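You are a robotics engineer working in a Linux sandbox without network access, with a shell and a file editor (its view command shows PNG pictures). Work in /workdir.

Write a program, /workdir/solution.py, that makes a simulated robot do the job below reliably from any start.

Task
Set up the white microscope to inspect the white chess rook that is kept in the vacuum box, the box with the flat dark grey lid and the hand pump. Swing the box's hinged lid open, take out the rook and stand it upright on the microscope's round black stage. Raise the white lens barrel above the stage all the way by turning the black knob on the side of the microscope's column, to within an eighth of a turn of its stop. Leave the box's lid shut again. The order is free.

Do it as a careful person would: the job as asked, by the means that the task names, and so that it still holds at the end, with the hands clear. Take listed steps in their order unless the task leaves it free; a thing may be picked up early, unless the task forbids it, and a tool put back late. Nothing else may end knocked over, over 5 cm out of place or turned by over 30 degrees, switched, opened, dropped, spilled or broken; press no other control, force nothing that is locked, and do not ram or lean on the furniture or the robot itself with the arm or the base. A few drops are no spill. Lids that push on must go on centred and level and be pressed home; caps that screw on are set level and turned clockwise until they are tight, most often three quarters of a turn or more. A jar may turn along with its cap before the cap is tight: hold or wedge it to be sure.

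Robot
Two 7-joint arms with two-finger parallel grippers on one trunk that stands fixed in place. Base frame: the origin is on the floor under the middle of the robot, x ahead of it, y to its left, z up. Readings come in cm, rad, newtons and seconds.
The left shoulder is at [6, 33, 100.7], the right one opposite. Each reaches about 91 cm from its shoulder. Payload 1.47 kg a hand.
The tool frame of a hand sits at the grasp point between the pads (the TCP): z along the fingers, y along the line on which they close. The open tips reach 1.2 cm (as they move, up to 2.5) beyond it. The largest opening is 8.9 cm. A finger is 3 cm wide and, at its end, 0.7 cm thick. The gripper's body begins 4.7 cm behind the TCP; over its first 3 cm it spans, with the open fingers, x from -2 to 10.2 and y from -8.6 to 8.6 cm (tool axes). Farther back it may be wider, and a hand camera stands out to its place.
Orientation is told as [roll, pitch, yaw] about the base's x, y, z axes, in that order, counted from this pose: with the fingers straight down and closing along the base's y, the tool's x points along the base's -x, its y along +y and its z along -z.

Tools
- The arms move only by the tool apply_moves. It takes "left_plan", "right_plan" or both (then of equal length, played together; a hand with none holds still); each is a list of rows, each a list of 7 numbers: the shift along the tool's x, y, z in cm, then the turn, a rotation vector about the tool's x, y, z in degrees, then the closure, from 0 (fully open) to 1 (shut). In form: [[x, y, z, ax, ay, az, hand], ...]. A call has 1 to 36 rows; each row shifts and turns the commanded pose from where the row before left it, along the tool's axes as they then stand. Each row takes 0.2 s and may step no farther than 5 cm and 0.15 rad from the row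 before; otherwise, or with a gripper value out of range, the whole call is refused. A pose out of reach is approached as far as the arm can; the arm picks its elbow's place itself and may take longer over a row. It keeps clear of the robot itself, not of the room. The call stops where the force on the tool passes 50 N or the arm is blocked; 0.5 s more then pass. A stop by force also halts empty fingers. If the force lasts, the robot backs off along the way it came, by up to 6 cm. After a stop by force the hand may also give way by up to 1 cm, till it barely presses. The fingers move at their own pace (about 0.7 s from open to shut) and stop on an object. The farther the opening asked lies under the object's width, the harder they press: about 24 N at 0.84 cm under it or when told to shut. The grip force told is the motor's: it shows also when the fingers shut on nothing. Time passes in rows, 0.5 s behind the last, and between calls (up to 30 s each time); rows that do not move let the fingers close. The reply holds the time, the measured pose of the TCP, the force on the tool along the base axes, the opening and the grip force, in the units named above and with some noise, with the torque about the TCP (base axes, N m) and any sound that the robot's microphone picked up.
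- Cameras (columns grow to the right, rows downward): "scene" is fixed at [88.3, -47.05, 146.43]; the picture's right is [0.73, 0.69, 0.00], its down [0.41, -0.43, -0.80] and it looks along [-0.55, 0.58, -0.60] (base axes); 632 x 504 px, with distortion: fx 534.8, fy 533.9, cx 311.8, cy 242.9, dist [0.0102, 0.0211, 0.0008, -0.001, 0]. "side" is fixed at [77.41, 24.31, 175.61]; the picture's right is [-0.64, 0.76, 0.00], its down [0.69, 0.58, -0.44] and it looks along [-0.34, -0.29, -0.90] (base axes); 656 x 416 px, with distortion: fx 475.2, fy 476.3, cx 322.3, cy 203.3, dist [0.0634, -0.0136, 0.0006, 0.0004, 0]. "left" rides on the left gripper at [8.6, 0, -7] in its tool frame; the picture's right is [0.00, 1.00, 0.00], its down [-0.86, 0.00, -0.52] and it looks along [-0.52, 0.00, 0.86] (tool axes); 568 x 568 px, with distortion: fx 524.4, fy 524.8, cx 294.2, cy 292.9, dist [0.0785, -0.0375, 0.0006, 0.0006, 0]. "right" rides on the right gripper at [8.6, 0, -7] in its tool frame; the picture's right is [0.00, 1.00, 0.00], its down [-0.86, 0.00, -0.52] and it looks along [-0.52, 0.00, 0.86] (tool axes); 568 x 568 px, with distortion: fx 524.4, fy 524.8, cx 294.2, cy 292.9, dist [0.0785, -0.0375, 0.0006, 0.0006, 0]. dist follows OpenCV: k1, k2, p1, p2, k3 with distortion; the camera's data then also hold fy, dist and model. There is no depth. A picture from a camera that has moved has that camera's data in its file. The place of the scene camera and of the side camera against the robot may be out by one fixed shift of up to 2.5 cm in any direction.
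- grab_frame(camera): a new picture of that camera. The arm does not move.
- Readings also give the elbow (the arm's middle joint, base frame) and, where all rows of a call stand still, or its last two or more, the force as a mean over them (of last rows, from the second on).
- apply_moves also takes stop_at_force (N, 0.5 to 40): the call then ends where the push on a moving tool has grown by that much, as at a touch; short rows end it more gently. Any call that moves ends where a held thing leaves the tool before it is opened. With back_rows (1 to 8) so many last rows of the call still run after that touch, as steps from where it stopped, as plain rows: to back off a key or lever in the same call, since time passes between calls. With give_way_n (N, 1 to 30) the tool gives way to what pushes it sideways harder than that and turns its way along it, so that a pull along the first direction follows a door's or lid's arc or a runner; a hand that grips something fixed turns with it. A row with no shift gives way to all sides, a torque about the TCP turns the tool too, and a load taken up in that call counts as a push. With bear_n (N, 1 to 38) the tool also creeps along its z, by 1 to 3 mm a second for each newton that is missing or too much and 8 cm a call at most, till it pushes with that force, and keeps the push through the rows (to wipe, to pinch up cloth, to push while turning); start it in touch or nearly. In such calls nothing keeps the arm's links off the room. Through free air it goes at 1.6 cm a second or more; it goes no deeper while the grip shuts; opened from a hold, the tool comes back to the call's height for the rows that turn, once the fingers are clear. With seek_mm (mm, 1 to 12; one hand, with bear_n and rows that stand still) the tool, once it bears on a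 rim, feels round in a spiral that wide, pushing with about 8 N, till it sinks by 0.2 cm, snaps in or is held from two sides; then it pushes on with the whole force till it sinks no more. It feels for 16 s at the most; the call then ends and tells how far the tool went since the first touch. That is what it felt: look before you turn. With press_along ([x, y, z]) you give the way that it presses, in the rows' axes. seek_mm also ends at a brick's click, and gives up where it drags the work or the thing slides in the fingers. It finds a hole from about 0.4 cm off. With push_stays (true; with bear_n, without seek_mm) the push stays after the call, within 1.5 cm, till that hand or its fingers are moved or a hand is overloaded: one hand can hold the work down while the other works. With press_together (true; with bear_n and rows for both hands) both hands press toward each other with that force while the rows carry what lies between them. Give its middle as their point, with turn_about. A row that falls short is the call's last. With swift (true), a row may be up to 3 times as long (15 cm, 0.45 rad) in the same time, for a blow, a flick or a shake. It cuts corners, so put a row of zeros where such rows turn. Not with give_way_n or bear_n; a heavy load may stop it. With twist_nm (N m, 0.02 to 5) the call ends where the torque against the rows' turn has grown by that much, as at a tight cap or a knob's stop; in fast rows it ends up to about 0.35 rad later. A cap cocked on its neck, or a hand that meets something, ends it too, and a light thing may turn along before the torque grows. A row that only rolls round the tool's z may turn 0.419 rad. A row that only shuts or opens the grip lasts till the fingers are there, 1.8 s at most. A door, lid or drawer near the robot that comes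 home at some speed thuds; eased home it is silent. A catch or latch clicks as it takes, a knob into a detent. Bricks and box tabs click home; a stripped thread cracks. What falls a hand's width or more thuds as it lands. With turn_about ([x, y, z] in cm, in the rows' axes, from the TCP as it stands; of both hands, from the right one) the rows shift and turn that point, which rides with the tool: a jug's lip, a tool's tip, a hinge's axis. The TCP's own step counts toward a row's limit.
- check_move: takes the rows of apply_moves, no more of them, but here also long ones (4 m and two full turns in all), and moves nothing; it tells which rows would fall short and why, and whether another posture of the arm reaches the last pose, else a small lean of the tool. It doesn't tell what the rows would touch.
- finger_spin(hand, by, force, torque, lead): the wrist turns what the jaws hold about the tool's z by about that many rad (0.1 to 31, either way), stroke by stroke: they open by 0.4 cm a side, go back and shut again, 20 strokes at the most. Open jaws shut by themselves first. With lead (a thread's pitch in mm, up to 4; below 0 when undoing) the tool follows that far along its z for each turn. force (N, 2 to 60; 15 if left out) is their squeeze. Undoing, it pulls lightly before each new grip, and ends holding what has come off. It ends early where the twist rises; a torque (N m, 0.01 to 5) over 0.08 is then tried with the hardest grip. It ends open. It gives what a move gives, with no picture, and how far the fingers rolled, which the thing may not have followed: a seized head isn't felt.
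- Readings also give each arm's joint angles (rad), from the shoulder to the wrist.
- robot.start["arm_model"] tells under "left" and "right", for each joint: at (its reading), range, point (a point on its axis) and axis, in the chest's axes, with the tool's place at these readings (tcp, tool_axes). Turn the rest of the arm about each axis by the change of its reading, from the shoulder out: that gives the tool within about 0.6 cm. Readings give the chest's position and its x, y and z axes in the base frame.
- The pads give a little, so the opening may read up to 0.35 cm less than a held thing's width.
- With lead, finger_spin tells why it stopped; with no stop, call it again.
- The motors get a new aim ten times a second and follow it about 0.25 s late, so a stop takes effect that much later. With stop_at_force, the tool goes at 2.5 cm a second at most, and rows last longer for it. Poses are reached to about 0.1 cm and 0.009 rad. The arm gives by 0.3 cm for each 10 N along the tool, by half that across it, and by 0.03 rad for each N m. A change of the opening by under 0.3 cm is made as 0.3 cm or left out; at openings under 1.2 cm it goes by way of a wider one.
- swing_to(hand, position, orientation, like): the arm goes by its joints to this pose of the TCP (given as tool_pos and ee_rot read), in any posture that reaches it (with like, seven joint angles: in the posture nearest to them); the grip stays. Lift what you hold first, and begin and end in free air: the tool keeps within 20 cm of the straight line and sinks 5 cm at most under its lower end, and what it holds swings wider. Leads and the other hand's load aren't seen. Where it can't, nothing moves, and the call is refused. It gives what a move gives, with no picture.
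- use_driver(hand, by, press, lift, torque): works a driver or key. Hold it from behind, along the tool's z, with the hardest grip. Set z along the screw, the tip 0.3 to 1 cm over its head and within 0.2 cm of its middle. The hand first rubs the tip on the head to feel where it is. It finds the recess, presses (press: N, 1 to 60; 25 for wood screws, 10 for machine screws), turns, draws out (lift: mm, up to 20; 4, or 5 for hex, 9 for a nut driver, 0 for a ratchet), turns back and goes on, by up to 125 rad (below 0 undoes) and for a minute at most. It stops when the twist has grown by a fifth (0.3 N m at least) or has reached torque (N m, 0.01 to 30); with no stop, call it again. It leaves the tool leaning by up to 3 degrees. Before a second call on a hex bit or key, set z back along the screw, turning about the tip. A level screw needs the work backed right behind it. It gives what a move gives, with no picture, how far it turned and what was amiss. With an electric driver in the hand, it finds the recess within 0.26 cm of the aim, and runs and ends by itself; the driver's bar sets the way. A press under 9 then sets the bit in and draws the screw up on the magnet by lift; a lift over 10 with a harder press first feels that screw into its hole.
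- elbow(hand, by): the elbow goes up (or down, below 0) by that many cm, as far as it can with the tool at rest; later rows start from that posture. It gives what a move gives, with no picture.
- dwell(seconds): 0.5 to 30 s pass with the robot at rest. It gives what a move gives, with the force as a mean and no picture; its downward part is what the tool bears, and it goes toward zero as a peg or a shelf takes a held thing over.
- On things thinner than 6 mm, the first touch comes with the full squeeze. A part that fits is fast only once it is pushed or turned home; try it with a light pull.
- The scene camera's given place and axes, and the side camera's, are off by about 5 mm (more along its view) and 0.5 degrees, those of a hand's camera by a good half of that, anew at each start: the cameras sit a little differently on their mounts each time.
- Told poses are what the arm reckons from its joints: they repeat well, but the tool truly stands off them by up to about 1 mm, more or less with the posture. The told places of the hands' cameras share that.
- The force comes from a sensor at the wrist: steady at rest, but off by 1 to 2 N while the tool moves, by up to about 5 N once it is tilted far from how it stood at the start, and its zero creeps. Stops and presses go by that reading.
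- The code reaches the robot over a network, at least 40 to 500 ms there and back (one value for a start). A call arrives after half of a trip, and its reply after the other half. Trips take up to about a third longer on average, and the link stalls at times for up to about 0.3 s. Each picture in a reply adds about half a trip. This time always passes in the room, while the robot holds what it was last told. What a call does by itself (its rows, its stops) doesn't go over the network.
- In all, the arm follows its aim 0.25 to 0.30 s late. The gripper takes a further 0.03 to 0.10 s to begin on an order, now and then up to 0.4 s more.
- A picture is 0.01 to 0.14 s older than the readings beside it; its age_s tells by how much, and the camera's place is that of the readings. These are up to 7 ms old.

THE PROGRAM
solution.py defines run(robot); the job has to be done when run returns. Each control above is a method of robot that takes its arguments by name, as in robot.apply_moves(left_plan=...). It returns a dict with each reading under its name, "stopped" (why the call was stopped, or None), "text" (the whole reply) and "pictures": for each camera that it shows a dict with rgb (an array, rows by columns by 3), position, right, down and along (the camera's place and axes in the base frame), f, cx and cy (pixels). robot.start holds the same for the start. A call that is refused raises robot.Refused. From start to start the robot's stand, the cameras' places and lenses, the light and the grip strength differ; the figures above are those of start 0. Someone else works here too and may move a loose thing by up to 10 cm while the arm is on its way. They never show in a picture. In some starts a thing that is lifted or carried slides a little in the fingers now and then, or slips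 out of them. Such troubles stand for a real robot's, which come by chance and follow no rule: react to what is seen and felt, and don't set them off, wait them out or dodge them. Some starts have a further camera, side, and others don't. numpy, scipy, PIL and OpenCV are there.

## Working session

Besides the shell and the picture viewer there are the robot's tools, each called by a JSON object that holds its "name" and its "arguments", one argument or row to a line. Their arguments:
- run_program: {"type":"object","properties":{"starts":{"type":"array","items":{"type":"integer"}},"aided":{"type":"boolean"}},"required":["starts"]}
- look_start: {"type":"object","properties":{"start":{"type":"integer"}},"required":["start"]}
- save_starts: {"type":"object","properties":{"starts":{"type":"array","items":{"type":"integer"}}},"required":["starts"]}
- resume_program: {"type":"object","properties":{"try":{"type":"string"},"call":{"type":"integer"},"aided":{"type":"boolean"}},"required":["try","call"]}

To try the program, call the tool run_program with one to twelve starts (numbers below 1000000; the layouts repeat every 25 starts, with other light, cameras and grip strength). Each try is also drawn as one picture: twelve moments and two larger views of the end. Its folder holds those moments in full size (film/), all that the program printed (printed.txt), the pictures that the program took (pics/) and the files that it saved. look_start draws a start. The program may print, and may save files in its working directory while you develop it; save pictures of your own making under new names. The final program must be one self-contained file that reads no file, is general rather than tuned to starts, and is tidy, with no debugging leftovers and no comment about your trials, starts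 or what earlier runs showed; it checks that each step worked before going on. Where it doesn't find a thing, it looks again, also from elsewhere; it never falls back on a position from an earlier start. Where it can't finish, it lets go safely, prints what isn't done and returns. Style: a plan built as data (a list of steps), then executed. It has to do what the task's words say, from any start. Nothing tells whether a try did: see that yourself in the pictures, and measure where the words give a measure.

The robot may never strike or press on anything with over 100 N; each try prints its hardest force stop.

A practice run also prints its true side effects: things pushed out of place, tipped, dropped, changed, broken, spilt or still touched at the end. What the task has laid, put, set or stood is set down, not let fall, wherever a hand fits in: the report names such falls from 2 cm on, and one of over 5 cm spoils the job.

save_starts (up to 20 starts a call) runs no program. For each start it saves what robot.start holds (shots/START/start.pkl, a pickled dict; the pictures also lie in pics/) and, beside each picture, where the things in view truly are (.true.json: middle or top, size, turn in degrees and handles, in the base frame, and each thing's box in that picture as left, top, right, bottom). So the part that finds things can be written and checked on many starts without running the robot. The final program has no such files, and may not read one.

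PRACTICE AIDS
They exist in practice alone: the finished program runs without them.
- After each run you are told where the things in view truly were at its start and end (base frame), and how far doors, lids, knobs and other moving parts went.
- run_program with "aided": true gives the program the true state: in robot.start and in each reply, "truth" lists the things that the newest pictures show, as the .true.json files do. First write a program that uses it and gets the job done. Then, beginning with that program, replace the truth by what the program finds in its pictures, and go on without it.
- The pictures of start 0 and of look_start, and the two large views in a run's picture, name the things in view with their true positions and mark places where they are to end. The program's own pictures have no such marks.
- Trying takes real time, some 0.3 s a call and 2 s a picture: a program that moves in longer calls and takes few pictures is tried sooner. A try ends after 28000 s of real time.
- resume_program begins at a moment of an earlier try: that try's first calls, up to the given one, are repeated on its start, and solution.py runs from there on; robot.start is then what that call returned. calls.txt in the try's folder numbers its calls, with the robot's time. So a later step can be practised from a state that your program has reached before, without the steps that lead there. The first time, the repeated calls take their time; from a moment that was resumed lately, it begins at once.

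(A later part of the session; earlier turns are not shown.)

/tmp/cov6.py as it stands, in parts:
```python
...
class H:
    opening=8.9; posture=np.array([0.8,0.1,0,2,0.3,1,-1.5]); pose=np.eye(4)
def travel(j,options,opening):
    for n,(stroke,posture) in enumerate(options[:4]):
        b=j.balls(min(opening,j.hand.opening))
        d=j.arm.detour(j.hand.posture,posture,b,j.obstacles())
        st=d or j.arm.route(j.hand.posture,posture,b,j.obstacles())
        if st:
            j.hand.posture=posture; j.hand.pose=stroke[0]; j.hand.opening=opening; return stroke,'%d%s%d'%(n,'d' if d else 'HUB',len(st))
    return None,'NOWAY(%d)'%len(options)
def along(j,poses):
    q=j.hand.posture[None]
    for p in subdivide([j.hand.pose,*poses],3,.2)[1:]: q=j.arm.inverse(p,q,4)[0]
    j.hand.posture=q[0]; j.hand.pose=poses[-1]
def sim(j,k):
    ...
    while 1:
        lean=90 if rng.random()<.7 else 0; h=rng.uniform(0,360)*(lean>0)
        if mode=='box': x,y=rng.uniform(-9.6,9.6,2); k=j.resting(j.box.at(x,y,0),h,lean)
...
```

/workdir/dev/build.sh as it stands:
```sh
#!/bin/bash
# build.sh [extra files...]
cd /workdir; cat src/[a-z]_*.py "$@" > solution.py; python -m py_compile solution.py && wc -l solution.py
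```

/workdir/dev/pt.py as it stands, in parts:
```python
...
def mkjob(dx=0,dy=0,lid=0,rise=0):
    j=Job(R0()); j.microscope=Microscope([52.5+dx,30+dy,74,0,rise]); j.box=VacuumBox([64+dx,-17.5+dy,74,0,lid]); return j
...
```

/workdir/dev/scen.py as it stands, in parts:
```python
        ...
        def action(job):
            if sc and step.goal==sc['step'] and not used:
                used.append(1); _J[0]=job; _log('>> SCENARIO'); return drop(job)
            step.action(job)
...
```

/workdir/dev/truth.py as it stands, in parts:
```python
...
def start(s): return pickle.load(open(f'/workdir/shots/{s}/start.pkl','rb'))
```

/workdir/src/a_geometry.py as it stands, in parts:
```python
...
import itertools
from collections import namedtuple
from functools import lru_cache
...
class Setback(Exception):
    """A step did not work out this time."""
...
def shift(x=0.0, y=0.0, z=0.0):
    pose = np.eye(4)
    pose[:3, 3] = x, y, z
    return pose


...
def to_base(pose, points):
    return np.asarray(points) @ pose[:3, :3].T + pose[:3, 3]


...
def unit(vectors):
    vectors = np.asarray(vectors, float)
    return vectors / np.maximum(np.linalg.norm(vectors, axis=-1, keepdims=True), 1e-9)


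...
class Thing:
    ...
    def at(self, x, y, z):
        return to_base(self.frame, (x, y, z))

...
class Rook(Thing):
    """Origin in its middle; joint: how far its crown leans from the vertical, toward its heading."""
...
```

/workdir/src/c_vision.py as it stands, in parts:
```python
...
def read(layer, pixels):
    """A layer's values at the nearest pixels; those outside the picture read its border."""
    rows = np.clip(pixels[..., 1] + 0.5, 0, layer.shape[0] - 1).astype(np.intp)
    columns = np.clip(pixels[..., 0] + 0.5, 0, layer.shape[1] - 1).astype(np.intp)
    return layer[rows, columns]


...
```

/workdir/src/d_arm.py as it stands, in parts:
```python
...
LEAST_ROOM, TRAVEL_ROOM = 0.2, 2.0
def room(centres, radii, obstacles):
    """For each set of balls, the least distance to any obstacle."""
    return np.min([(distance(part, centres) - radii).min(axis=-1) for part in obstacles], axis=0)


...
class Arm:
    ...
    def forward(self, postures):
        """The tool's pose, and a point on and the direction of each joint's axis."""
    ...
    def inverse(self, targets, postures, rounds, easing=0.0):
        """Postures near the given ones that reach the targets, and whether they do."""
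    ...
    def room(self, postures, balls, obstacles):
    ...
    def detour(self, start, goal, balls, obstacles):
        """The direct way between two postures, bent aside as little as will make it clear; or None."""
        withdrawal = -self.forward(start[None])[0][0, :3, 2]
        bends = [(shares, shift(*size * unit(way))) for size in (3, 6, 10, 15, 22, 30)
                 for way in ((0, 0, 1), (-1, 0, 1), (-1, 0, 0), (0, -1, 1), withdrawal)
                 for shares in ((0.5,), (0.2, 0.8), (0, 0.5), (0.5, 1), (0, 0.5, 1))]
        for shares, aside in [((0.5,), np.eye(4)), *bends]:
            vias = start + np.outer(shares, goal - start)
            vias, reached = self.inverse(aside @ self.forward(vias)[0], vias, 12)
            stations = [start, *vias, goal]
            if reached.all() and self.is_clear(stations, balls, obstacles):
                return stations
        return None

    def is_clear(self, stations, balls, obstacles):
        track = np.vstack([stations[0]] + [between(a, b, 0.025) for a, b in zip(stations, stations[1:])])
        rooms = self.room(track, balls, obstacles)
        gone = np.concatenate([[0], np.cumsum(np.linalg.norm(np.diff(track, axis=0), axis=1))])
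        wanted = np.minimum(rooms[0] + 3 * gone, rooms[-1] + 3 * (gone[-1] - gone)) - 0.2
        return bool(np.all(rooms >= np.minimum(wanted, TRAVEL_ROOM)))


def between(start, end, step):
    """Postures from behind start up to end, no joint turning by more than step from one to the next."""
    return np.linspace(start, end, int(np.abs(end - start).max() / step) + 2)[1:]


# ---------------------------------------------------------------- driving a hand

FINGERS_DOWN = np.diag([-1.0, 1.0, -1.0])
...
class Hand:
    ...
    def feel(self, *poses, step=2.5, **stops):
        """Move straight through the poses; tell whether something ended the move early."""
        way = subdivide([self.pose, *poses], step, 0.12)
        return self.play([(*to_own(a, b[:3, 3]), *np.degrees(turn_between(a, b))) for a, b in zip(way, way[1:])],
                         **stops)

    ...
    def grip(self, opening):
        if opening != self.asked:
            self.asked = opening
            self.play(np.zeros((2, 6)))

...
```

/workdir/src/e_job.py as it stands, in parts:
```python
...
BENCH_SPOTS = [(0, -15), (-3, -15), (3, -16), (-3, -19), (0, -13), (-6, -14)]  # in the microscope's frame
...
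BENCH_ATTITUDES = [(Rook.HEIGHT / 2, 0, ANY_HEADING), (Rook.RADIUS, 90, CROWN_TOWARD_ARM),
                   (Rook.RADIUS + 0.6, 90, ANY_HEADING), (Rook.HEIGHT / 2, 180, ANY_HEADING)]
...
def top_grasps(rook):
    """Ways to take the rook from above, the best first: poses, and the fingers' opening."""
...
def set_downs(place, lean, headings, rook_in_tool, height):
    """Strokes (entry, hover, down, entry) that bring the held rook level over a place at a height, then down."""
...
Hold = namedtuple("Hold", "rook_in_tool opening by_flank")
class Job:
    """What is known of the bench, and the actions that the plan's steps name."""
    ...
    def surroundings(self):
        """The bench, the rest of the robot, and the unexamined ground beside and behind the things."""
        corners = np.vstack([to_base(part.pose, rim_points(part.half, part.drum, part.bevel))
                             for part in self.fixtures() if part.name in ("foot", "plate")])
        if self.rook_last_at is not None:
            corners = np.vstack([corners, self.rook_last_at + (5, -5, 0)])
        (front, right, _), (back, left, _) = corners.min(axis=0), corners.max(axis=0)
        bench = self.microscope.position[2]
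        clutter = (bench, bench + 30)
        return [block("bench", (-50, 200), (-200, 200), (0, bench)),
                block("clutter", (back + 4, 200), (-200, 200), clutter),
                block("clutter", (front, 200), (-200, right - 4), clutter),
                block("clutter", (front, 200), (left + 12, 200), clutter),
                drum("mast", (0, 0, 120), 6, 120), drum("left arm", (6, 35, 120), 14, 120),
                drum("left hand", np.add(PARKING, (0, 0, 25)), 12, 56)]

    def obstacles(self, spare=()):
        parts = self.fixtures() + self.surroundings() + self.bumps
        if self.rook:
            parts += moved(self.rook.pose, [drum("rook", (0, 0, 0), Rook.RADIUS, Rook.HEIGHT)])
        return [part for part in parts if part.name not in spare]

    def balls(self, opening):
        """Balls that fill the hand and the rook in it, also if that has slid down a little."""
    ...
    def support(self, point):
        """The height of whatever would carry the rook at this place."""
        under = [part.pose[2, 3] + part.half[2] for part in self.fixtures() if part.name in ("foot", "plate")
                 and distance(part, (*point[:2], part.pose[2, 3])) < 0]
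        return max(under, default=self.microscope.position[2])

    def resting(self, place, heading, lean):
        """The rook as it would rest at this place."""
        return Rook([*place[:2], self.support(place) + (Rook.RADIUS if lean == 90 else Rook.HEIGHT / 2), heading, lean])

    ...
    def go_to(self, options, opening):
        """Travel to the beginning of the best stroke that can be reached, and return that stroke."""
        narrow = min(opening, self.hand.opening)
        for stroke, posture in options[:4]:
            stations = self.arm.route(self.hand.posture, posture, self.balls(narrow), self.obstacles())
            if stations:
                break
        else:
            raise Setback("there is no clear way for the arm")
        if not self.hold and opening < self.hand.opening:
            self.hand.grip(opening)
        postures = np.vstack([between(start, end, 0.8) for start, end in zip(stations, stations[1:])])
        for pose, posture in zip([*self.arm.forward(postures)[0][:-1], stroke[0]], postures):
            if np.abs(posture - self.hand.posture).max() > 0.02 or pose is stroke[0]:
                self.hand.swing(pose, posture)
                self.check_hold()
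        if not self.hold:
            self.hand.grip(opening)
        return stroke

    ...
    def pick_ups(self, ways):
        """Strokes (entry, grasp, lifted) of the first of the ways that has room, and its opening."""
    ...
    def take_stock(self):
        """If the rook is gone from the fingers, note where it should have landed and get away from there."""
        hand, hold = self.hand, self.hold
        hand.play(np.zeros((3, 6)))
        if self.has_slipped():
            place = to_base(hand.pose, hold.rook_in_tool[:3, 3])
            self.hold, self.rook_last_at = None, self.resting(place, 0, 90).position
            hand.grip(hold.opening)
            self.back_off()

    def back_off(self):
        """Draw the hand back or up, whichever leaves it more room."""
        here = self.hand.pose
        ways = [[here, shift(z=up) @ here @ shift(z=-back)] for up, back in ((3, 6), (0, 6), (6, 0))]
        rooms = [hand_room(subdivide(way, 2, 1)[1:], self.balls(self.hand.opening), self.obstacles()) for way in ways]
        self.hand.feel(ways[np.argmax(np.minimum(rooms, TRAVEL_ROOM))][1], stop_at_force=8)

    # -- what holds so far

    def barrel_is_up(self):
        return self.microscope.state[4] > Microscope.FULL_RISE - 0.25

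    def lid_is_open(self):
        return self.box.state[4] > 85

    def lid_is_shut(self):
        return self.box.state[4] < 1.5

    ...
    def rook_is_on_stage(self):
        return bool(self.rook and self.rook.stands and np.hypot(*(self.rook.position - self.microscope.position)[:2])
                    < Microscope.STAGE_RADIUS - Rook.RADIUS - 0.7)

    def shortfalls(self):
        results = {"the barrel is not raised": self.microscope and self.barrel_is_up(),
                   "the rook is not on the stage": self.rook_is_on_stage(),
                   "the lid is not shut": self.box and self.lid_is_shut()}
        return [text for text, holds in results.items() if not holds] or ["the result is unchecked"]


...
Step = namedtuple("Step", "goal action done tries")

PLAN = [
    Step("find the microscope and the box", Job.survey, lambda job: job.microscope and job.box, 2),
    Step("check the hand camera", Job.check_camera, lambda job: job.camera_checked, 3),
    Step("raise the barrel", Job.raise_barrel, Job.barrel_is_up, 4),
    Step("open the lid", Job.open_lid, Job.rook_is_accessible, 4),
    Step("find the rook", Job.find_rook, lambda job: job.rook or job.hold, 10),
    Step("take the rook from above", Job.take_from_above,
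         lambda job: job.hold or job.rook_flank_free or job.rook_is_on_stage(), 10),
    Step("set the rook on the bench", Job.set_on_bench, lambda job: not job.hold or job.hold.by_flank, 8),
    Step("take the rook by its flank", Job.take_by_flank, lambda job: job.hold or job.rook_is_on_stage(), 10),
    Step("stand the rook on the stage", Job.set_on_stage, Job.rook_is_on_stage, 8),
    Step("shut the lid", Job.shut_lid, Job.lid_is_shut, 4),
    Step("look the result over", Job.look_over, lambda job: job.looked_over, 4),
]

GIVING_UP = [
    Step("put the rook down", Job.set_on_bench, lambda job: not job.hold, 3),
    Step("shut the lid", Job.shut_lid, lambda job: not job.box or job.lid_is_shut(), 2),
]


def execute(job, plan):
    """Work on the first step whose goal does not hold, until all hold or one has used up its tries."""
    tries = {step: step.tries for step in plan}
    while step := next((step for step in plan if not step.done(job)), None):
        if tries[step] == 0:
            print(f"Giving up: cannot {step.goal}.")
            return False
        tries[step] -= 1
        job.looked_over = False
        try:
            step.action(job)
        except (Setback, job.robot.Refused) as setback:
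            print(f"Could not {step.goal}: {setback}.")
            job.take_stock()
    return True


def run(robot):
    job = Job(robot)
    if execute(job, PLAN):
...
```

```bash
cd /workdir; python - <<'E'
p='src/d_arm.py'; s=open(p).read()
old=s[s.index("        withdrawal = -self"):s.index("        for shares, aside in [((0.5,), np.eye(4)), *bends]:")]
new='''        bends = [(shares, shift(*size * unit(way))) for size in (3, 6, 10, 15, 22, 30)
                 for way in ((0, 0, 1), (-1, 0, 1), (-1, 0, 0), (0, -1, 1))
                 for shares in ((0.5,), (0.2, 0.8), (0, 0.5), (0.5, 1), (0, 0.5, 1))]
'''
s=s.replace(old,new)
s=s.replace('''        return bool(np.all(rooms >= np.minimum(wanted, TRAVEL_ROOM)))
''','''        return bool(np.all(rooms >= np.minimum(wanted, TRAVEL_ROOM)))

    def way_out(self, now, balls, obstacles):
        """A pose a little back or up from this posture's, whichever leaves more room; None if none leaves any."""
        here = self.forward(now[None])[0][0]
        poses = np.array([shift(z=up) @ here @ shift(z=-back) for up, back in ((3, 6), (0, 6), (-2, 7), (6, 0))])
        postures, reached = self.inverse(poses, np.tile(now, (len(poses), 1)), 8)
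        rooms = [self.room(np.linspace(now, posture, 5)[1:], balls, obstacles).min() for posture in postures] * reached
        return poses[np.argmax(np.minimum(rooms, TRAVEL_ROOM))] if rooms.max() > 0 else None
''')
open(p,'w').write(s)

p='src/e_job.py'; s=open(p).read()
def rep(a,b):
    global s
    assert s.count(a)==1,(s.count(a),a); s=s.replace(a,b)
old=s[s.index("    def back_off(self):"):s.index("    # -- what holds so far")]
rep(old,'''    def back_off(self):
        pose = self.arm.way_out(self.hand.posture, self.balls(self.hand.opening), self.obstacles())
        if pose is not None:
            self.hand.feel(pose, stop_at_force=8)

    def let_go(self):
        """Lower the held rook onto whatever is under it."""
        hand, here = self.hand, self.hand.pose
        place = to_base(here, self.hold.rook_in_tool[:3, 3])
        hand.feel(shift(z=self.support(place) + Rook.RADIUS - place[2]) @ here, step=0.5, stop_at_force=3)
        hand.grip(self.hold.opening)
        self.hold = None
        hand.feel(here)
        self.back_off()

''')
rep('''        else:
            raise Setback("there is no clear way for the arm")
''','''        else:
            self.back_off()
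            raise Setback("there is no clear way for the arm")
''')
old=s[s.index("PLAN = ["):]
rep(old,'''PLAN = [
    Step("find the microscope and the box", Job.survey, lambda job: job.microscope and job.box, 2),
    Step("check the hand camera", Job.check_camera, lambda job: job.camera_checked, 3),
    Step("raise the barrel", Job.raise_barrel, Job.barrel_is_up, 4),
    Step("open the lid", Job.open_lid, Job.rook_is_accessible, 4),
    Step("find the rook", Job.find_rook, lambda job: job.rook or job.hold, 3),
    Step("take the rook from above", Job.take_from_above,
         lambda job: job.hold or job.rook_flank_free or job.rook_is_on_stage(), 7),
    Step("set the rook on the bench", Job.set_on_bench, lambda job: not job.hold or job.hold.by_flank, 4),
    Step("take the rook by its flank", Job.take_by_flank, lambda job: job.hold or job.rook_is_on_stage(), 7),
    Step("stand the rook on the stage", Job.set_on_stage, Job.rook_is_on_stage, 7),
    Step("shut the lid", Job.shut_lid, Job.lid_is_shut, 4),
    Step("look the result over", Job.look_over, lambda job: job.looked_over, 3),
]

GIVING_UP = [
    Step("set the rook on the bench", Job.set_on_bench, lambda job: not job.hold, 2),
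    Step("let go of the rook", Job.let_go, lambda job: not job.hold, 1),
    Step("shut the lid", Job.shut_lid, lambda job: not (job.microscope and job.box) or job.lid_is_shut(), 2),
]

MOST_ACTIONS = 120


def execute(job, plan):
    """Work on the first step whose goal does not hold, until all hold or one has failed too often in a row."""
    failures = Counter()
    for actions in itertools.count():
        step = next((step for step in plan if not step.done(job)), None)
        if step is None:
            return True
        if failures[step] == step.tries or actions == MOST_ACTIONS:
            print(f"Giving up: cannot {step.goal}.")
            return False
        job.looked_over = False
        try:
            step.action(job)
        except (Setback, job.robot.Refused) as setback:
            print(f"Could not {step.goal}: {setback}.")
            job.take_stock()
        failures[step] = 0 if step.done(job) else failures[step] + 1


def run(robot):
    job = Job(robot)
    if execute(job, PLAN):
        print("Done: the barrel is up, the rook stands on the stage and the lid is shut.")
    else:
        for step in GIVING_UP:
            execute(job, [step])
        print("Not done:", "; ".join(job.shortfalls()))
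''')
open(p,'w').write(s)
p='src/a_geometry.py'; s=open(p).read(); rep('from collections import namedtuple','from collections import Counter, namedtuple'); open(p,'w').write(s)

p='/tmp/cov6.py'; s=open(p).read()
rep("def travel(j,options,opening):","""def travel(j,options,opening):
    t=''
    for n in range(3):
        s,u=travel1(j,options,opening); t+=u
        if s is not None: break
        p=j.arm.way_out(j.hand.posture,j.balls(j.hand.opening),j.obstacles())
        if p is None: return None,t+'STUCK'
        along(j,[p])
    return s,t
def travel1(j,options,opening):""")
open(p,'w').write(s)
E
cat > /tmp/cov7.py <<'E'
import sys; a=int(sys.argv[1]); sys.argv=['','x','0','0']
exec(open('/tmp/cov6.py').read())
for dx,dy,x,y,h in [(0,-10,2.7,2.7,212),(0,0,1,3.9,332),(-5,-5,1.5,5.8,186),(0,-10,1.5,4.3,351),(0,-5,1.4,3.8,155)][a::2]:
    j=mkjob(dx,dy,99,3.6); k=j.resting(j.microscope.at(x,y,0),h,90); t=time.time(); print(sim(j,k),time.time()-t)
E
python /tmp/cov7.py 0 & python /tmp/cov7.py 1; wait
```

```text
['T0d4', 'set90/NOWAY(1)0d3', 'T0d3', 'set0/0d4', 'F0d3', 'stage0d4'] 16.712913513183594
['T0d4', 'set90/NOWAY(8)3d3', 'T0d3', 'set90/0d4', 'T0d3', 'set0/0d4', 'F0d3', 'stage0d4'] 78.50422263145447
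['T0d4', 'set90/NOWAY(8)NOWAY(8)NOWAY(8)'] 128.7862160205841
['T0d4', 'set0/NOWAY(34)NOWAY(34)2d4', 'F0d3', 'stage0d3'] 76.30037379264832
['T0d4', 'set90/NOWAY(7)NOWAY(7)NOWAY(7)'] 107.26350450515747
```

```bash
cd /workdir; cat > /tmp/cov8.py <<'E'
import sys; sys.argv=['','x','0','0']
exec(open('/tmp/cov6.py').read())
dx,dy,x,y,h=(0,-5,1.4,3.8,155)
j=mkjob(dx,dy,99,3.6); k=j.resting(j.microscope.at(x,y,0),h,90); j.hand=H(); j.rook=k; j.rook_last_at=k.position
options,opening=j.pick_ups(top_grasps(k)); stroke,posture=options[0]
j.hand.posture=posture; j.hand.pose=stroke[0]; along(j,stroke[1:]); rit=np.linalg.inv(stroke[1])@k.pose; j.hold=Hold(rit,6.9,False); j.rook=None; j.hand.opening=5.3
print(opening,rit)
show=lambda q:print(q,j.arm.forward(q[None])[0][0,:3,3]-j.microscope.position,sorted((round(float(j.arm.room(q[None],j.balls(5.3),[p])[0]),1),p.name) for p in j.obstacles())[:3])
show(j.hand.posture)
for n in range(3):
    p=j.arm.way_out(j.hand.posture,j.balls(5.3),j.obstacles())
    along(j,[p]); show(j.hand.posture)
for (height, lean, headings), (x, y) in itertools.product(BENCH_ATTITUDES, BENCH_SPOTS):
    options=j.options(set_downs(j.microscope.at(x,y,height),lean,headings,rit,7),j.hold.opening)
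    if options: break
for s,q in options: show(q)
E
python /tmp/cov8.py
```

```text
7.0 [[-0.94 -0.17 -0.3  -0.7 ]
 [-0.    0.87 -0.5   0.  ]
 [ 0.34 -0.47 -0.81  1.9 ]
 [ 0.    0.    0.    1.  ]]
[ 1.15  1.03 -0.04  1.23 -1.59  0.93  2.18] [-0.14  3.67  9.16] [(0.6, 'lens'), (0.7, 'barrel'), (1.6, 'foot')]
[ 1.23  0.89 -0.02  1.41 -1.57  1.    2.23] [-5.76  3.17 11.21] [(0.8, 'left arm'), (1.5, 'lens'), (3.1, 'barrel')]
[ 1.22  0.78 -0.01  1.44 -1.53  1.01  2.13] [-5.76  3.17 17.21] [(0.2, 'barrel'), (0.8, 'left arm'), (1.0, 'lens')]
[ 1.21  0.69  0.01  1.44 -1.48  1.03  2.02] [-5.76  3.17 23.21] [(0.2, 'barrel'), (0.8, 'left arm'), (4.1, 'bracket')]
[ 0.65  0.38  0.32  2.33 -2.36  0.95  2.71] [ -6.75 -17.45   9.86] [(5.4, 'bench'), (6.4, 'switch'), (6.9, 'foot')]
[ 0.45  0.37  0.46  2.37 -2.55  0.92  2.74] [ -6.46 -18.14   9.86] [(5.4, 'bench'), (7.1, 'switch'), (7.4, 'foot')]
[ 0.19  0.39  0.65  2.4  -2.75  0.89  2.74] [ -6.09 -18.8    9.86] [(5.4, 'bench'), (7.7, 'switch'), (7.9, 'foot')]
[ 0.8   0.39 -0.31  2.31  2.28  0.97 -2.69] [ -2.69 -21.66   9.86] [(2.9, 'wall'), (2.9, 'wall'), (5.4, 'bench')]
[ 0.98  0.38 -0.43  2.36  2.47  0.94 -2.72] [ -3.37 -21.34   9.86] [(4.6, 'wall'), (4.6, 'wall'), (5.4, 'bench')]
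[-0.58  0.85  1.15  2.28  2.84  0.51  2.5 ] [ -4.01 -20.96   9.85] [(5.3, 'bench'), (5.5, 'wall'), (5.5, 'wall')]
[ 1.47  0.43 -0.77  2.41  2.86  0.87 -2.72] [ -4.61 -20.5    9.86] [(5.4, 'bench'), (6.1, 'wall'), (6.1, 'wall')]
```

```bash
cd /workdir; python - <<'E'
import pickle,glob,numpy as np
np.set_printoptions(suppress=True,precision=2)
for f in sorted(glob.glob('runs/02[01]*/v10.pkl')):
    r=pickle.load(open(f,'rb')); print(np.array(r['left_joint angles']),r['left_elbow'],r['left_tool_pos'])
E
```

```text
[ 0.91 -0.75 -0.52  1.64 -0.42  2.14 -2.87] [-2.2, 47.7, 125.2] [30.02, 42.03, 125.0]
[ 0.98 -0.79 -0.53  1.64 -0.45  2.16 -2.81] [-1.5, 49.1, 124.59] [29.95, 41.97, 124.95]
[ 0.73 -0.69 -0.48  1.65 -0.35  2.09 -2.98] [-3.59, 44.91, 126.19] [29.97, 41.97, 124.98]
[ 0.96 -0.78 -0.53  1.64 -0.44  2.15 -2.83] [-1.77, 48.61, 124.81] [29.98, 41.99, 125.02]
[ 0.73 -0.69 -0.48  1.65 -0.35  2.09 -2.98] [-3.61, 44.9, 126.2] [30.01, 41.9, 124.97]
[ 0.96 -0.77 -0.53  1.63 -0.44  2.16 -2.84] [-1.6, 48.6, 124.9] [30.01, 42.02, 125.03]
[ 0.93 -0.76 -0.53  1.64 -0.42  2.15 -2.86] [-2.09, 48.1, 125.1] [29.99, 42.0, 124.94]
[ 0.79 -0.71 -0.5   1.65 -0.37  2.11 -2.94] [-3.19, 45.89, 125.89] [29.98, 42.03, 124.97]
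```

```bash
cd /workdir; sed -i 's/drum("left arm", (6, 35, 120), 14, 120)/drum("left arm", (2, 36, 120), 14, 120)/' src/e_job.py; (python /tmp/cov7.py 0 & python /tmp/cov7.py 1; wait) ; echo '{}' > dev/scen.json; dev/build.sh dev/devlog.py
```

```text
['T0d4', 'set90/NOWAY(8)0HUB5', 'T0d3', 'set90/0d3', 'T0d3', 'set0/0d4', 'F0d3', 'stage0d4'] 53.62220478057861
['T0d4', 'set90/NOWAY(8)0d4', 'T0d3', 'set90/0d3', 'T0d3', 'set0/0d4', 'F0d3', 'stage0d4'] 49.78502058982849
['T0d4', 'set90/NOWAY(8)3HUB6', 'T0d3', 'set0/0d4', 'F0d3', 'stage0d3'] 87.9132866859436
['T0d4', 'set0/NOWAY(34)NOWAY(34)0d4', 'F0d4', 'stage0d4'] 65.90553760528564
['T0d4', 'set0/NOWAY(34)0d4', 'F0d4', 'stage0d4'] 42.35445237159729
1385 solution.py
```

{"name": "run_program", "arguments": {
  "starts": [27,29,30,16],
  "aided": true
}}

```text
start 27: the program ran to its end; ended at 244 s after 125 calls; force stops 0; side effects: none; picture: runs/024_start27/film.png
truly, at the start (base frame, cm): vacuum box lid middle [58.8, -27.5, 84.7], turned to -0.0 degrees (shut 0.0, open 100.0); resin rook middle [59.0, -27.5, 78.2], turned -90.0 degrees; microscope stage top [47.5, 20.0, 77.0], turned -90.0 degrees; microscope focus knob middle [58.0, 15.3, 89.0], turned to 300.0 degrees (shut 0.0, open 300.0); microscope head middle [49.2, 20.0, 88.6], slid to 3.6 (shut 0.0, open 3.7); microscope middle [49.0, 20.0, 92.7], turned -90.0 degrees
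truly, at the end (base frame, cm): vacuum box lid middle [58.8, -27.5, 84.7], turned to -0.0 degrees (shut 0.0, open 100.0); resin rook middle [47.5, 20.1, 79.6], turned -23.0 degrees; microscope stage top [47.5, 20.0, 77.0], turned -90.0 degrees; microscope focus knob middle [58.0, 15.3, 89.0], turned to 2.1 degrees (shut 0.0, open 300.0); microscope head middle [49.2, 20.0, 92.2], slid to 0.03 (shut 0.0, open 3.7); microscope middle [49.0, 20.0, 92.7], turned -90.0 degrees; microscope power switch middle [39.9, 12.8, 78.3], turned to -24.0 degrees (shut -24.0, open 24.0); microscope cord middle [65.4, 10.8, 74.9]; microscope plug middle [75.0, 12.0, 75.3], turned -90.0 degrees; insert press power switch middle [83.4, -7.8, 79.5], turned to -24.0 degrees (shut -24.0, open 24.0); white test lead middle [65.1, 27.4, 74.3]; insert press handle middle [90.3, -1.0, 95.7], slid to -0.0 (shut 0.0, open 6.2); green test lead middle [72.1, 27.4, 74.3]; vacuum box middle [59.0, -31.0, 80.5], turned -90.0 degrees; insert press middle [91.0, -1.0, 88.5], turned -90.0 degrees; white lead first plug middle [67.2, 39.8, 74.6], turned 0.0 degrees
truly, parts that move: vacuum box lid turns from 0 (shut) to 100 (open) degrees: -0 at the start, -0 to 99.2 on the way, -0 at the end; microscope focus knob turns from 0 (shut) to 300 (open) degrees: 300 at the start, 2 to 300 on the way, 2.1 at the end; microscope head slides from 0 (shut) to 37 (open) mm: 36 at the start, 0.2 to 36 on the way, 0.3 at the end; microscope power switch turns from -24 (shut) to 24 (open) degrees: -24 at the start, -24 to -24 on the way, -24 at the end; insert press power switch turns from -24 (shut) to 24 (open) degrees: -24 at the start, -24 to -24 on the way, -24 at the end; insert press handle slides from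 0 (shut) to 62 (open) mm: -0 at the start, -0 to -0 on the way, -0 at the end; white lead first plug latch tab turns from 0 (shut) to 7 (open) degrees: -0 at the start, -0 to -0 on the way, -0 at the end; white lead second plug latch tab turns from 0 (shut) to 7 (open) degrees: -0 at the start, -0 to -0 on the way, -0 at the end
Done: the barrel is up, the rook stands on the stage and the lid is shut.

start 29: the program ran to its end; ended at 264 s after 140 calls; force stops 0; side effects: none; picture: runs/024_start29/film.png
truly, at the start (base frame, cm): vacuum box lid middle [58.8, -27.5, 84.7], turned to -0.0 degrees (shut 0.0, open 100.0); resin rook middle [59.0, -27.5, 78.2], turned -90.0 degrees; microscope stage top [47.5, 20.0, 77.0], turned -90.0 degrees; microscope focus knob middle [58.0, 15.3, 89.0], turned to 300.0 degrees (shut 0.0, open 300.0); microscope head middle [49.2, 20.0, 88.6], slid to 3.6 (shut 0.0, open 3.7); microscope power switch middle [39.9, 12.8, 78.3], turned to -24.0 degrees (shut -24.0, open 24.0)
truly, at the end (base frame, cm): vacuum box lid middle [58.8, -27.5, 84.7], turned to -0.0 degrees (shut 0.0, open 100.0); resin rook middle [47.8, 20.0, 79.6], turned -24.0 degrees; microscope stage top [47.5, 20.0, 77.0], turned -90.0 degrees; microscope focus knob middle [58.0, 15.3, 89.0], turned to 2.7 degrees (shut 0.0, open 300.0); microscope head middle [49.2, 20.0, 92.2], slid to 0.03 (shut 0.0, open 3.7); microscope middle [49.0, 20.0, 92.7], turned -90.0 degrees; microscope cord middle [65.4, 10.9, 74.9]; microscope power switch middle [40.0, 12.8, 78.3], turned to -24.0 degrees (shut -24.0, open 24.0); microscope plug middle [75.0, 12.0, 75.3], turned -90.0 degrees; insert press power switch middle [83.4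, -7.8, 79.5], turned to -24.0 degrees (shut -24.0, open 24.0); white test lead middle [65.1, 27.4, 74.3]; insert press handle middle [90.3, -1.0, 95.7], slid to -0.0 (shut 0.0, open 6.2); green test lead middle [72.1, 27.4, 74.3]; vacuum box middle [59.0, -31.0, 80.5], turned -90.0 degrees; insert press middle [91.0, -1.0, 88.5], turned -90.0 degrees; white lead first plug middle [67.2, 39.8, 74.6], turned 0.0 degrees
truly, parts that move: vacuum box lid turns from 0 (shut) to 100 (open) degrees: -0 at the start, -0 to 100 on the way, -0 at the end; microscope focus knob turns from 0 (shut) to 300 (open) degrees: 300 at the start, 2.7 to 300 on the way, 2.7 at the end; microscope head slides from 0 (shut) to 37 (open) mm: 36 at the start, 0.3 to 36 on the way, 0.3 at the end; microscope power switch turns from -24 (shut) to 24 (open) degrees: -24 at the start, -24 to -24 on the way, -24 at the end; insert press power switch turns from -24 (shut) to 24 (open) degrees: -24 at the start, -24 to -24 on the way, -24 at the end; insert press handle slides from 0 (shut) to 62 (open) mm: -0 at the start, -0 to -0 on the way, -0 at the end; white lead first plug latch tab turns from 0 (shut) to 7 (open) degrees: -0 at the start, -0 to -0 on the way, -0 at the end; white lead second plug latch tab turns from 0 (shut) to 7 (open) degrees: -0 at the start, -0 to -0 on the way, -0 at the end
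Could not take the rook by its flank: the rook is not where it should be.
Done: the barrel is up, the rook stands on the stage and the lid is shut.

start 30: the program ran to its end; ended at 273 s after 139 calls; force stops 0; side effects: none; picture: runs/024_start30/film.png
truly, at the start (base frame, cm): vacuum box lid middle [58.8, -27.5, 84.7], turned to -0.0 degrees (shut 0.0, open 100.0); resin rook middle [59.0, -27.5, 78.2], turned -90.0 degrees; microscope stage top [47.5, 20.0, 77.0], turned -90.0 degrees; microscope focus knob middle [58.0, 15.3, 89.0], turned to 300.0 degrees (shut 0.0, open 300.0); microscope head middle [49.2, 20.0, 88.6], slid to 3.6 (shut 0.0, open 3.7); microscope middle [49.0, 20.0, 92.7], turned -90.0 degrees; microscope power switch middle [39.9, 12.8, 78.3], turned to -24.0 degrees (shut -24.0, open 24.0)
truly, at the end (base frame, cm): vacuum box lid middle [58.8, -27.5, 84.7], turned to -0.0 degrees (shut 0.0, open 100.0); resin rook middle [47.4, 20.0, 79.6], turned -53.0 degrees; microscope stage top [47.5, 20.0, 77.0], turned -90.0 degrees; microscope focus knob middle [58.0, 15.3, 89.0], turned to 2.7 degrees (shut 0.0, open 300.0); microscope head middle [49.2, 20.0, 92.2], slid to 0.03 (shut 0.0, open 3.7); microscope middle [49.0, 20.0, 92.7], turned -90.0 degrees; microscope power switch middle [39.9, 12.8, 78.3], turned to -24.0 degrees (shut -24.0, open 24.0); microscope cord middle [65.4, 10.8, 74.9]; microscope plug middle [75.0, 12.0, 75.3], turned -90.0 degrees; insert press power switch middle [83.4, -7.8, 79.5], turned to -24.0 degrees (shut -24.0, open 24.0); white test lead middle [65.1, 27.4, 74.3]; insert press handle middle [90.3, -1.0, 95.7], slid to -0.0 (shut 0.0, open 6.2); green test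 lead middle [72.1, 27.4, 74.3]; vacuum box middle [59.0, -31.0, 80.5], turned -90.0 degrees; insert press middle [91.0, -1.0, 88.5], turned -90.0 degrees; white lead first plug middle [67.2, 39.8, 74.6], turned 0.0 degrees
truly, parts that move: vacuum box lid turns from 0 (shut) to 100 (open) degrees: -0 at the start, -0 to 98.7 on the way, -0 at the end; microscope focus knob turns from 0 (shut) to 300 (open) degrees: 300 at the start, 2.5 to 300 on the way, 2.7 at the end; microscope head slides from 0 (shut) to 37 (open) mm: 36 at the start, 0.3 to 36 on the way, 0.3 at the end; microscope power switch turns from -24 (shut) to 24 (open) degrees: -24 at the start, -24 to -24 on the way, -24 at the end; insert press power switch turns from -24 (shut) to 24 (open) degrees: -24 at the start, -24 to -24 on the way, -24 at the end; insert press handle slides from 0 (shut) to 62 (open) mm: -0 at the start, -0 to -0 on the way, -0 at the end; white lead first plug latch tab turns from 0 (shut) to 7 (open) degrees: -0 at the start, -0 to -0 on the way, -0 at the end; white lead second plug latch tab turns from 0 (shut) to 7 (open) degrees: -0 at the start, -0 to -0 on the way, -0 at the end
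      swing dq0.06 t136 p[ 58.36 -20.66  92.68] w0.00 F[0.5 0.1 0. ] q[ 0.2   0.26  0.03  1.83 -0.01  1.05 -0.95] armroom 5.1 stopped (right hand): the held thing left the tool; the commanded pose is now th
Could not set the rook on the bench: the hand did not get where it should (stopped (right hand): the held thing left the tool; the commanded pose is now the measured one).
Done: the barrel is up, the rook stands on the stage and the lid is shut.

start 16: the program ran to its end; ended at 251 s after 124 calls; force stops 0; side effects: none; picture: runs/024_start16/film.png
truly, at the start (base frame, cm): vacuum box lid middle [63.8, -27.5, 84.7], turned to -0.0 degrees (shut 0.0, open 100.0); resin rook middle [64.0, -27.5, 78.2], turned -90.0 degrees; microscope stage top [52.5, 20.0, 77.0], turned -90.0 degrees; microscope focus knob middle [63.0, 15.3, 89.0], turned to 300.0 degrees (shut 0.0, open 300.0)
truly, at the end (base frame, cm): vacuum box lid middle [63.8, -27.5, 84.7], turned to -0.0 degrees (shut 0.0, open 100.0); resin rook middle [52.6, 20.1, 79.6], turned -36.0 degrees; microscope stage top [52.5, 20.0, 77.0], turned -90.0 degrees; microscope focus knob middle [63.1, 15.3, 89.0], turned to 1.9 degrees (shut 0.0, open 300.0); microscope head middle [54.3, 20.0, 92.2], slid to 0.02 (shut 0.0, open 3.7); microscope middle [54.0, 20.0, 92.7], turned -90.0 degrees; microscope cord middle [70.4, 10.9, 74.9]; microscope power switch middle [45.0, 12.8, 78.3], turned to -24.0 degrees (shut -24.0, open 24.0); microscope plug middle [80.0, 12.0, 75.3], turned -90.0 degrees; insert press power switch middle [88.4, -7.8, 79.5], turned to -24.0 degrees (shut -24.0, open 24.0); white test lead middle [70.1, 27.4, 74.3]; insert press handle middle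 [95.3, -1.0, 95.7], slid to -0.0 (shut 0.0, open 6.2); green test lead middle [77.1, 27.4, 74.3]; vacuum box middle [64.0, -31.0, 80.5], turned -90.0 degrees; insert press middle [96.0, -1.0, 88.5], turned -90.0 degrees; white lead first plug middle [72.2, 39.8, 74.6], turned 0.0 degrees
truly, parts that move: vacuum box lid turns from 0 (shut) to 100 (open) degrees: -0 at the start, -0 to 99.4 on the way, -0 at the end; microscope focus knob turns from 0 (shut) to 300 (open) degrees: 300 at the start, 1.8 to 300 on the way, 1.9 at the end; microscope head slides from 0 (shut) to 37 (open) mm: 36 at the start, 0.2 to 36 on the way, 0.2 at the end; microscope power switch turns from -24 (shut) to 24 (open) degrees: -24 at the start, -24 to -24 on the way, -24 at the end; insert press power switch turns from -24 (shut) to 24 (open) degrees: -24 at the start, -24 to -24 on the way, -24 at the end; insert press handle slides from 0 (shut) to 62 (open) mm: -0 at the start, -0 to -0 on the way, -0 at the end; white lead first plug latch tab turns from 0 (shut) to 7 (open) degrees: -0 at the start, -0 to -0 on the way, -0 at the end; white lead second plug latch tab turns from 0 (shut) to 7 (open) degrees: -0 at the start, -0 to -0 on the way, -0 at the end
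Done: the barrel is up, the rook stands on the stage and the lid is shut.
```

```bash
cd /workdir; python dev/summ.py 024; for s in 29 30 16; do echo == $s; sed -n '/>> take the rook from above/,/>> shut the lid/p' runs/024_start$s/moves.txt | grep -E ">>|inhand|rook" | sed -E 's/ q\[[^]]*\]//; s/ F\[[^]]*\]//' | cut -c1-150; done
```

```text
024_start16 mic 0.93 [0.1, 0.2, 0.1, 0.2, 0.0] box 0.79 [0.2, 0.2, 0.1, 0.2, 1.7] inhand [0.2, 0.1, 0.2, 1.0] cpu 26
    rook .99/.84 .94/.88 .82/.87 .93/.91 .72/.75 .95/.81(e0.3) .91/.77(e0.3)
024_start27 mic 0.92 [0.1, 0.2, 0.1, 0.1, 0.0] box 0.76 [0.2, 0.3, 0.1, 0.3, 1.8] inhand [0.2, 0.1, 0.1, 1.0] cpu 26
    rook .99/.85 .93/.85 .88/.86 .95/.90 .75/.74 .92/.81 .91/.77
024_start29 mic 0.91 [0.3, 0.2, 0.1, 0.2, 0.0] box 0.75 [0.2, 0.2, 0.1, 0.5, 1.9] inhand [0.2, 0.2, 0.2, 1.0] cpu 31
    rook .99/.83(e0.3) .92/.89(e0.3) .86/.65(e0.3) v15:None .91/.81 .99/.81(e0.3) .92/.89 .77/.77(e0.3) .93/.82(e0.4) .92/.75(e0.4)
024_start30 mic 0.86 [0.2, 0.1, 0.1, 0.0, 0.0] box 0.76 [0.2, 0.2, 0.1, 0.2, 1.5] inhand [2.3, 0.5, 13.9, 1.0] cpu 31
    rook .99/.83 .94/.88 .99/.84 .94/.84 .89/.75 .94/.94 .72/.76 .92/.85 .89/.75
== 29
>> take the rook from above
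   v13 rook [ 59.29 -27.47  78.27   0.     0.  ] score 0.92 0.89 true [ 59.  -27.5  78.2 -90.    0. ]
play9  t132 p[ 59.19 -27.45  91.03] w3.07 armroom 7.2   inhand [-0.14 -0.14  0.03] tilt 1.0
>> set the rook on the bench
swing dq0.01 t136 p[ 58.74 -20.56  92.79] w3.07 armroom 5.1   inhand [-0.09 -0.12  0.09] tilt 0.0
swing dq0.02 t138 p[51.89 -0.92 88.7 ] w3.07 armroom 2.6   inhand [-0.07 -0.09  0.1 ] tilt 0.0
swing dq0.03 t139 p[47.92  4.97 84.25] w3.07 armroom 1.2   inhand [-0.05 -0.13  0.05] tilt 0.0
play1 {'stop_at_force': 6} t140 p[47.73  5.29 84.33] w3.07 armroom 1.1   inhand [-0.06 -0.15  0.03] tilt 0.0
play27 {'stop_at_force': 3} t146 p[47.83  5.09 77.26] w3.07 armroom -1.6 stopped in row 25 (right hand): the force on the tool changed by as much as w
play2  t148 p[47.83  5.09 77.26] w4.64 armroom -1.6   inhand [-0.16 -0.17  0.06] tilt 0.0
   v14 rook [ 48.01   4.85  76.67 -77.86   0.  ] score 0.86 0.65 true [ 47.7   4.9  76.6 -41.    0. ]
>> take the rook by its flank
   v15 rook None true [ 43.    3.1  76.6 -40.    0. ]
>> find the rook
   v16 rook [43.14  3.27 76.67  0.    0.  ] score 0.91 0.81 true [ 43.    3.1  76.6 -40.    0. ]
   v17 rook [43.19  3.28 76.67  0.    0.  ] score 0.99 0.81 true [ 43.    3.1  76.6 -40.    0. ]
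>> take the rook by its flank
   v18 rook [43.21  3.2  76.67  0.    0.  ] score 0.92 0.89 true [ 43.    3.1  76.6 -40.    0. ]
play3  t189 p[43.06  2.54 80.94] w3.04 armroom 1.6   inhand [-0.03 -0.08 -0.13] tilt 0.0
>> stand the rook on the stage
swing dq0.01 t191 p[44.19  4.81 84.48] w3.04 armroom 3.2   inhand [ 0.03 -0.09 -0.12] tilt 1.0
swing dq0.01 t192 p[46.98 11.56 86.33] w3.04 armroom 3.5   inhand [-0.02 -0.1  -0.15] tilt 1.0
swing dq0.01 t193 p[47.73 13.73 83.94] w3.04 armroom 1.6   inhand [-0.02 -0.13 -0.11] tilt 0.0
play4 {'stop_at_force': 6} t196 p[47.82 19.59 84.03] w3.04 armroom 0.7   inhand [-0.03 -0.12 -0.17] tilt 0.0
play15 {'stop_at_force': 3} t200 p[47.88 19.61 80.62] w3.04 armroom -1.6 stopped in row 14 (right hand): the force on the tool changed by as much as w
play2  t201 p[47.81 19.58 80.66] w4.61 armroom -1.6   inhand [-0.05 -0.01 -0.15] tilt 0.0
   v19 rook [ 48.01  20.2   79.67 159.79   0.  ] score 0.77 0.77 true [ 47.8  20.   79.6 -24.    0. ]
>> shut the lid
== 30
>> take the rook from above
   v13 rook [ 58.88 -27.48  78.14   0.     0.  ] score 0.94 0.88 true [ 59.  -27.5  78.2 -90.    0. ]
play9  t132 p[ 58.86 -27.48  90.93] w3.08 armroom 6.6   inhand [ 0.    0.04 -0.07] tilt 0.0
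>> set the rook on the bench
swing dq0.06 t136 p[ 58.36 -20.66  92.68] w0.00 armroom 5.1 stopped (right hand): the held thing left the tool; the commanded pose is now the measured
play3  t137 p[ 58.33 -20.72  92.61] w0.00 armroom 5.1   inhand [ 2.32 -0.48 13.81] tilt 0.0
>> find the rook
   v14 rook [ 58.61 -18.32  78.14   0.     0.  ] score 0.99 0.84 true [ 58.7 -18.4  78.2 -98.    0. ]
>> take the rook from above
   v15 rook [ 58.53 -18.35  78.14   0.     0.  ] score 0.94 0.84 true [ 58.7 -18.4  78.2 -98.    0. ]
play9  t165 p[ 58.55 -18.32  92.73] w3.08 armroom 2.4   inhand [ 0.04  0.05 -0.07] tilt 0.0
>> set the rook on the bench
swing dq0.04 t168 p[ 57.34 -13.41  94.44] w3.08 armroom 3.8   inhand [ 0.01  0.06 -0.06] tilt 0.0
swing dq0.02 t170 p[50.65  0.71 90.38] w3.08 armroom 4.2   inhand [-0.01  0.04 -0.12] tilt 0.0
swing dq0.01 t171 p[47.39  5.06 86.01] w3.08 armroom 2.4   inhand [ 0.04  0.03 -0.09] tilt 0.0
play1 {'stop_at_force': 6} t172 p[47.42  4.88 85.93] w3.08 armroom 2.6   inhand [-0.02  0.07 -0.07] tilt 0.0
play27 {'stop_at_force': 3} t178 p[47.43  4.93 78.94] w3.08 armroom -1.6 stopped in row 25 (right hand): the force on the tool changed by as much as w
play2  t180 p[47.4   4.81 78.82] w4.64 armroom -1.8   inhand [ 0.05  0.13 -0.18] tilt 0.0
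   v16 rook [47.4   4.79 76.54 69.    0.  ] score 0.89 0.75 true [ 47.5   4.9  76.6 -74.    0. ]
>> take the rook by its flank
   v17 rook [47.28  4.88 76.54 69.    0.  ] score 0.94 0.94 true [ 47.5   4.9  76.6 -74.    0. ]
play3  t198 p[47.02  4.34 80.87] w3.04 armroom 1.6   inhand [-0.01  0.06  0.05] tilt 0.0
>> stand the rook on the stage
swing dq0.00 t199 p[47.32  9.33 85.42] w3.04 armroom 2.8   inhand [0.04 0.07 0.09] tilt 1.0
swing dq0.01 t200 p[47.41 13.55 83.91] w3.04 armroom 1.7   inhand [-0.05  0.09  0.08] tilt 0.0
play4 {'stop_at_force': 6} t204 p[47.36 19.33 83.86] w3.04 armroom 0.6   inhand [0.01 0.04 0.09] tilt 0.0
play15 {'stop_at_force': 3} t207 p[47.33 19.38 80.65] w3.04 armroom -1.5 stopped in row 13 (right hand): the force on the tool changed by as much as w
play2  t208 p[47.33 19.38 80.64] w4.55 armroom -1.5   inhand [0.01 0.06 0.04] tilt 0.0
   v18 rook [ 47.21  19.95  79.54 159.39   0.  ] score 0.72 0.76 true [ 47.4  20.   79.6 -53.    0. ]
>> shut the lid
== 16
>> take the rook from above
   v13 rook [ 64.1  -27.43  78.13   0.     0.  ] score 0.94 0.88 true [ 64.  -27.5  78.2 -90.    0. ]
play9  t138 p[ 64.04 -27.46  90.92] w3.00 armroom 9.8   inhand [-0.15  0.02  0.02] tilt 1.0
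>> set the rook on the bench
swing dq0.05 t142 p[ 63.51 -20.82  92.51] w3.00 armroom 5.2   inhand [-0.07 -0.04  0.01] tilt 0.0
swing dq0.03 t144 p[56.49 -0.88 88.43] w3.00 armroom 6.8   inhand [-0.16  0.    0.03] tilt 0.0
swing dq0.01 t145 p[52.73  5.   84.15] w3.00 armroom 3.4   inhand [-0.12 -0.03 -0.05] tilt 0.0
play1 {'stop_at_force': 6} t147 p[52.55  5.33 84.13] w3.00 armroom 3.3   inhand [-0.12 -0.06  0.03] tilt 0.0
play27 {'stop_at_force': 3} t153 p[52.76  5.18 77.2 ] w3.00 armroom -1.6 stopped in row 25 (right hand): the force on the tool changed by as much as w
play2  t154 p[52.76  5.18 77.19] w4.60 armroom -1.6   inhand [-0.08 -0.03 -0.01] tilt 0.0
   v14 rook [ 52.88   5.18  76.53 137.77   0.  ] score 0.82 0.87 true [ 52.8   5.1  76.6 -57.    0. ]
>> take the rook by its flank
   v15 rook [ 52.92   5.18  76.53 137.77   0.  ] score 0.93 0.91 true [ 52.8   5.1  76.6 -57.    0. ]
play3  t173 p[52.68  4.68 80.87] w3.04 armroom 1.7   inhand [ 0.05 -0.   -0.12] tilt 1.0
>> stand the rook on the stage
swing dq0.01 t175 p[52.46  9.73 85.53] w3.04 armroom 3.5   inhand [ 0.08  0.   -0.12] tilt 0.0
swing dq0.01 t176 p[51.94 13.74 83.78] w3.04 armroom 1.7   inhand [ 0.03  0.01 -0.13] tilt 0.0
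play4 {'stop_at_force': 6} t179 p[52.48 19.67 83.97] w3.04 armroom 0.6   inhand [ 0.04 -0.02 -0.17] tilt 0.0
play15 {'stop_at_force': 3} t183 p[52.5  19.63 80.57] w3.04 armroom -1.6 stopped in row 14 (right hand): the force on the tool changed by as much as w
play2  t184 p[52.5  19.63 80.57] w4.60 armroom -1.6   inhand [ 0.05  0.05 -0.12] tilt 0.0
   v16 rook [52.63 20.22 79.53 36.77  0.  ] score 0.72 0.75 true [ 52.6  20.1  79.6 -36.    0. ]
>> shut the lid
```

```bash
cd /workdir; sed -i 's/lean=90 if rng.random()<.7 else 0/lean=90 if rng.random()<float(os.environ.get("PL",.7)) else 0/' /tmp/cov6.py; (PL=0 timeout 570 python /tmp/cov6.py box 5 60 > /tmp/o2 2>&1 & PL=1 timeout 570 python /tmp/cov6.py box 6 40 > /tmp/o1 2>&1; wait); wc -l /tmp/o1 /tmp/o2; grep -E "NO|LOOP|HUB|rror" /tmp/o2; echo; grep -E "NO|LOOP|HUB|rror" /tmp/o1
```

```text
  40 /tmp/o1
  60 /tmp/o2
 100 total
0 -5 | -8.7 9.6 0 0 NOGRASP 4s
0 -5 | 9.1 7.6 0 0 NOGRASP 4s
0 -10 | 7.1 -9.2 0 0 NOGRASP 4s
-5 -10 | 8.7 -7.4 0 0 NOGRASP 4s

0 0 | 7.6 -8.5 298 90 NOGRASP 4s
```

```bash
cd /workdir; cat > /tmp/cov9.py <<'E'
import sys; a=int(sys.argv[1]); sys.argv=['','x','0','0']
exec(open('/tmp/cov6.py').read())
for dx,dy in [(0,0),(-5,-5),(0,-10),(-5,0),(0,-5),(-5,-10)][a::2]:
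    bad=[]
    for ang in range(0,360,15):
        x,y=np.clip(10*np.array([np.cos(np.radians(ang)),np.sin(np.radians(ang))]),-9.65,9.65)
        j=mkjob(dx,dy,99,3.6); k=j.resting(j.box.at(x,y,0),0,0); r=sim(j,k)
        if len(r)!=4 or any('NO' in s or 'HUB' in s for s in r): bad.append((ang,r))
    print(dx,dy,bad,flush=True)
E
timeout 570 python /tmp/cov9.py 0 & timeout 570 python /tmp/cov9.py 1; wait
```

```text
0 0 []
-5 -5 []
-5 0 []
0 -10 [(135, ['T0d3', 'set0/0d4', 'F0d4', 'stage0HUB7'])]
-5 -10 []
0 -5 []
```

```bash
cd /workdir; cat > dev/scen2.py <<'E'


# ======== development scenarios for rare code paths ========
import glob, json
def _which(robot):
    f=np.array(robot.start['right_tool_pos'])
    for p in glob.glob('/workdir/shots/*/start.pkl'):
        if np.abs(pickle.load(open(p,'rb'))['right_tool_pos']-f).max()<.06: return p.split('/')[-2]
_run0=run
def run(robot):
    global PLAN, GIVING_UP, flank_grasps
    sc={'31':'low','32':'giveup','33':'blocked'}.get(_which(robot)); print('scenario',sc)
    if sc in('low','blocked'):
        fg=flank_grasps; tk=Job.take_rook; n=[0]
        def take_rook(job,ways,by_flank):
            if by_flank and not n[0]:
                n[0]=1; up=2.6; lie=2.6 if sc=='low' else 4.2
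                ways=[([shift(z=up)@p for p in poses],o) for poses,o in ways]
                tk(job,ways,by_flank)
                d=np.eye(4); d[:3,3]=lie*job.hand.pose[2,:3]
                job.hold=job.hold._replace(rook_in_tool=d@job.hold.rook_in_tool)
            else: tk(job,ways,by_flank)
        Job.take_rook=take_rook
    if sc=='giveup':
        def fail(job): raise Setback('scenario')
        PLAN=[s._replace(action=fail) if s.goal=='stand the rook on the stage' else s for s in PLAN]
        GIVING_UP=[s._replace(action=fail) if s.goal=='set the rook on the bench' else s for s in GIVING_UP]
    _run0(robot)
E
dev/build.sh dev/devlog.py dev/scen2.py
```

```text
1413 solution.py
```

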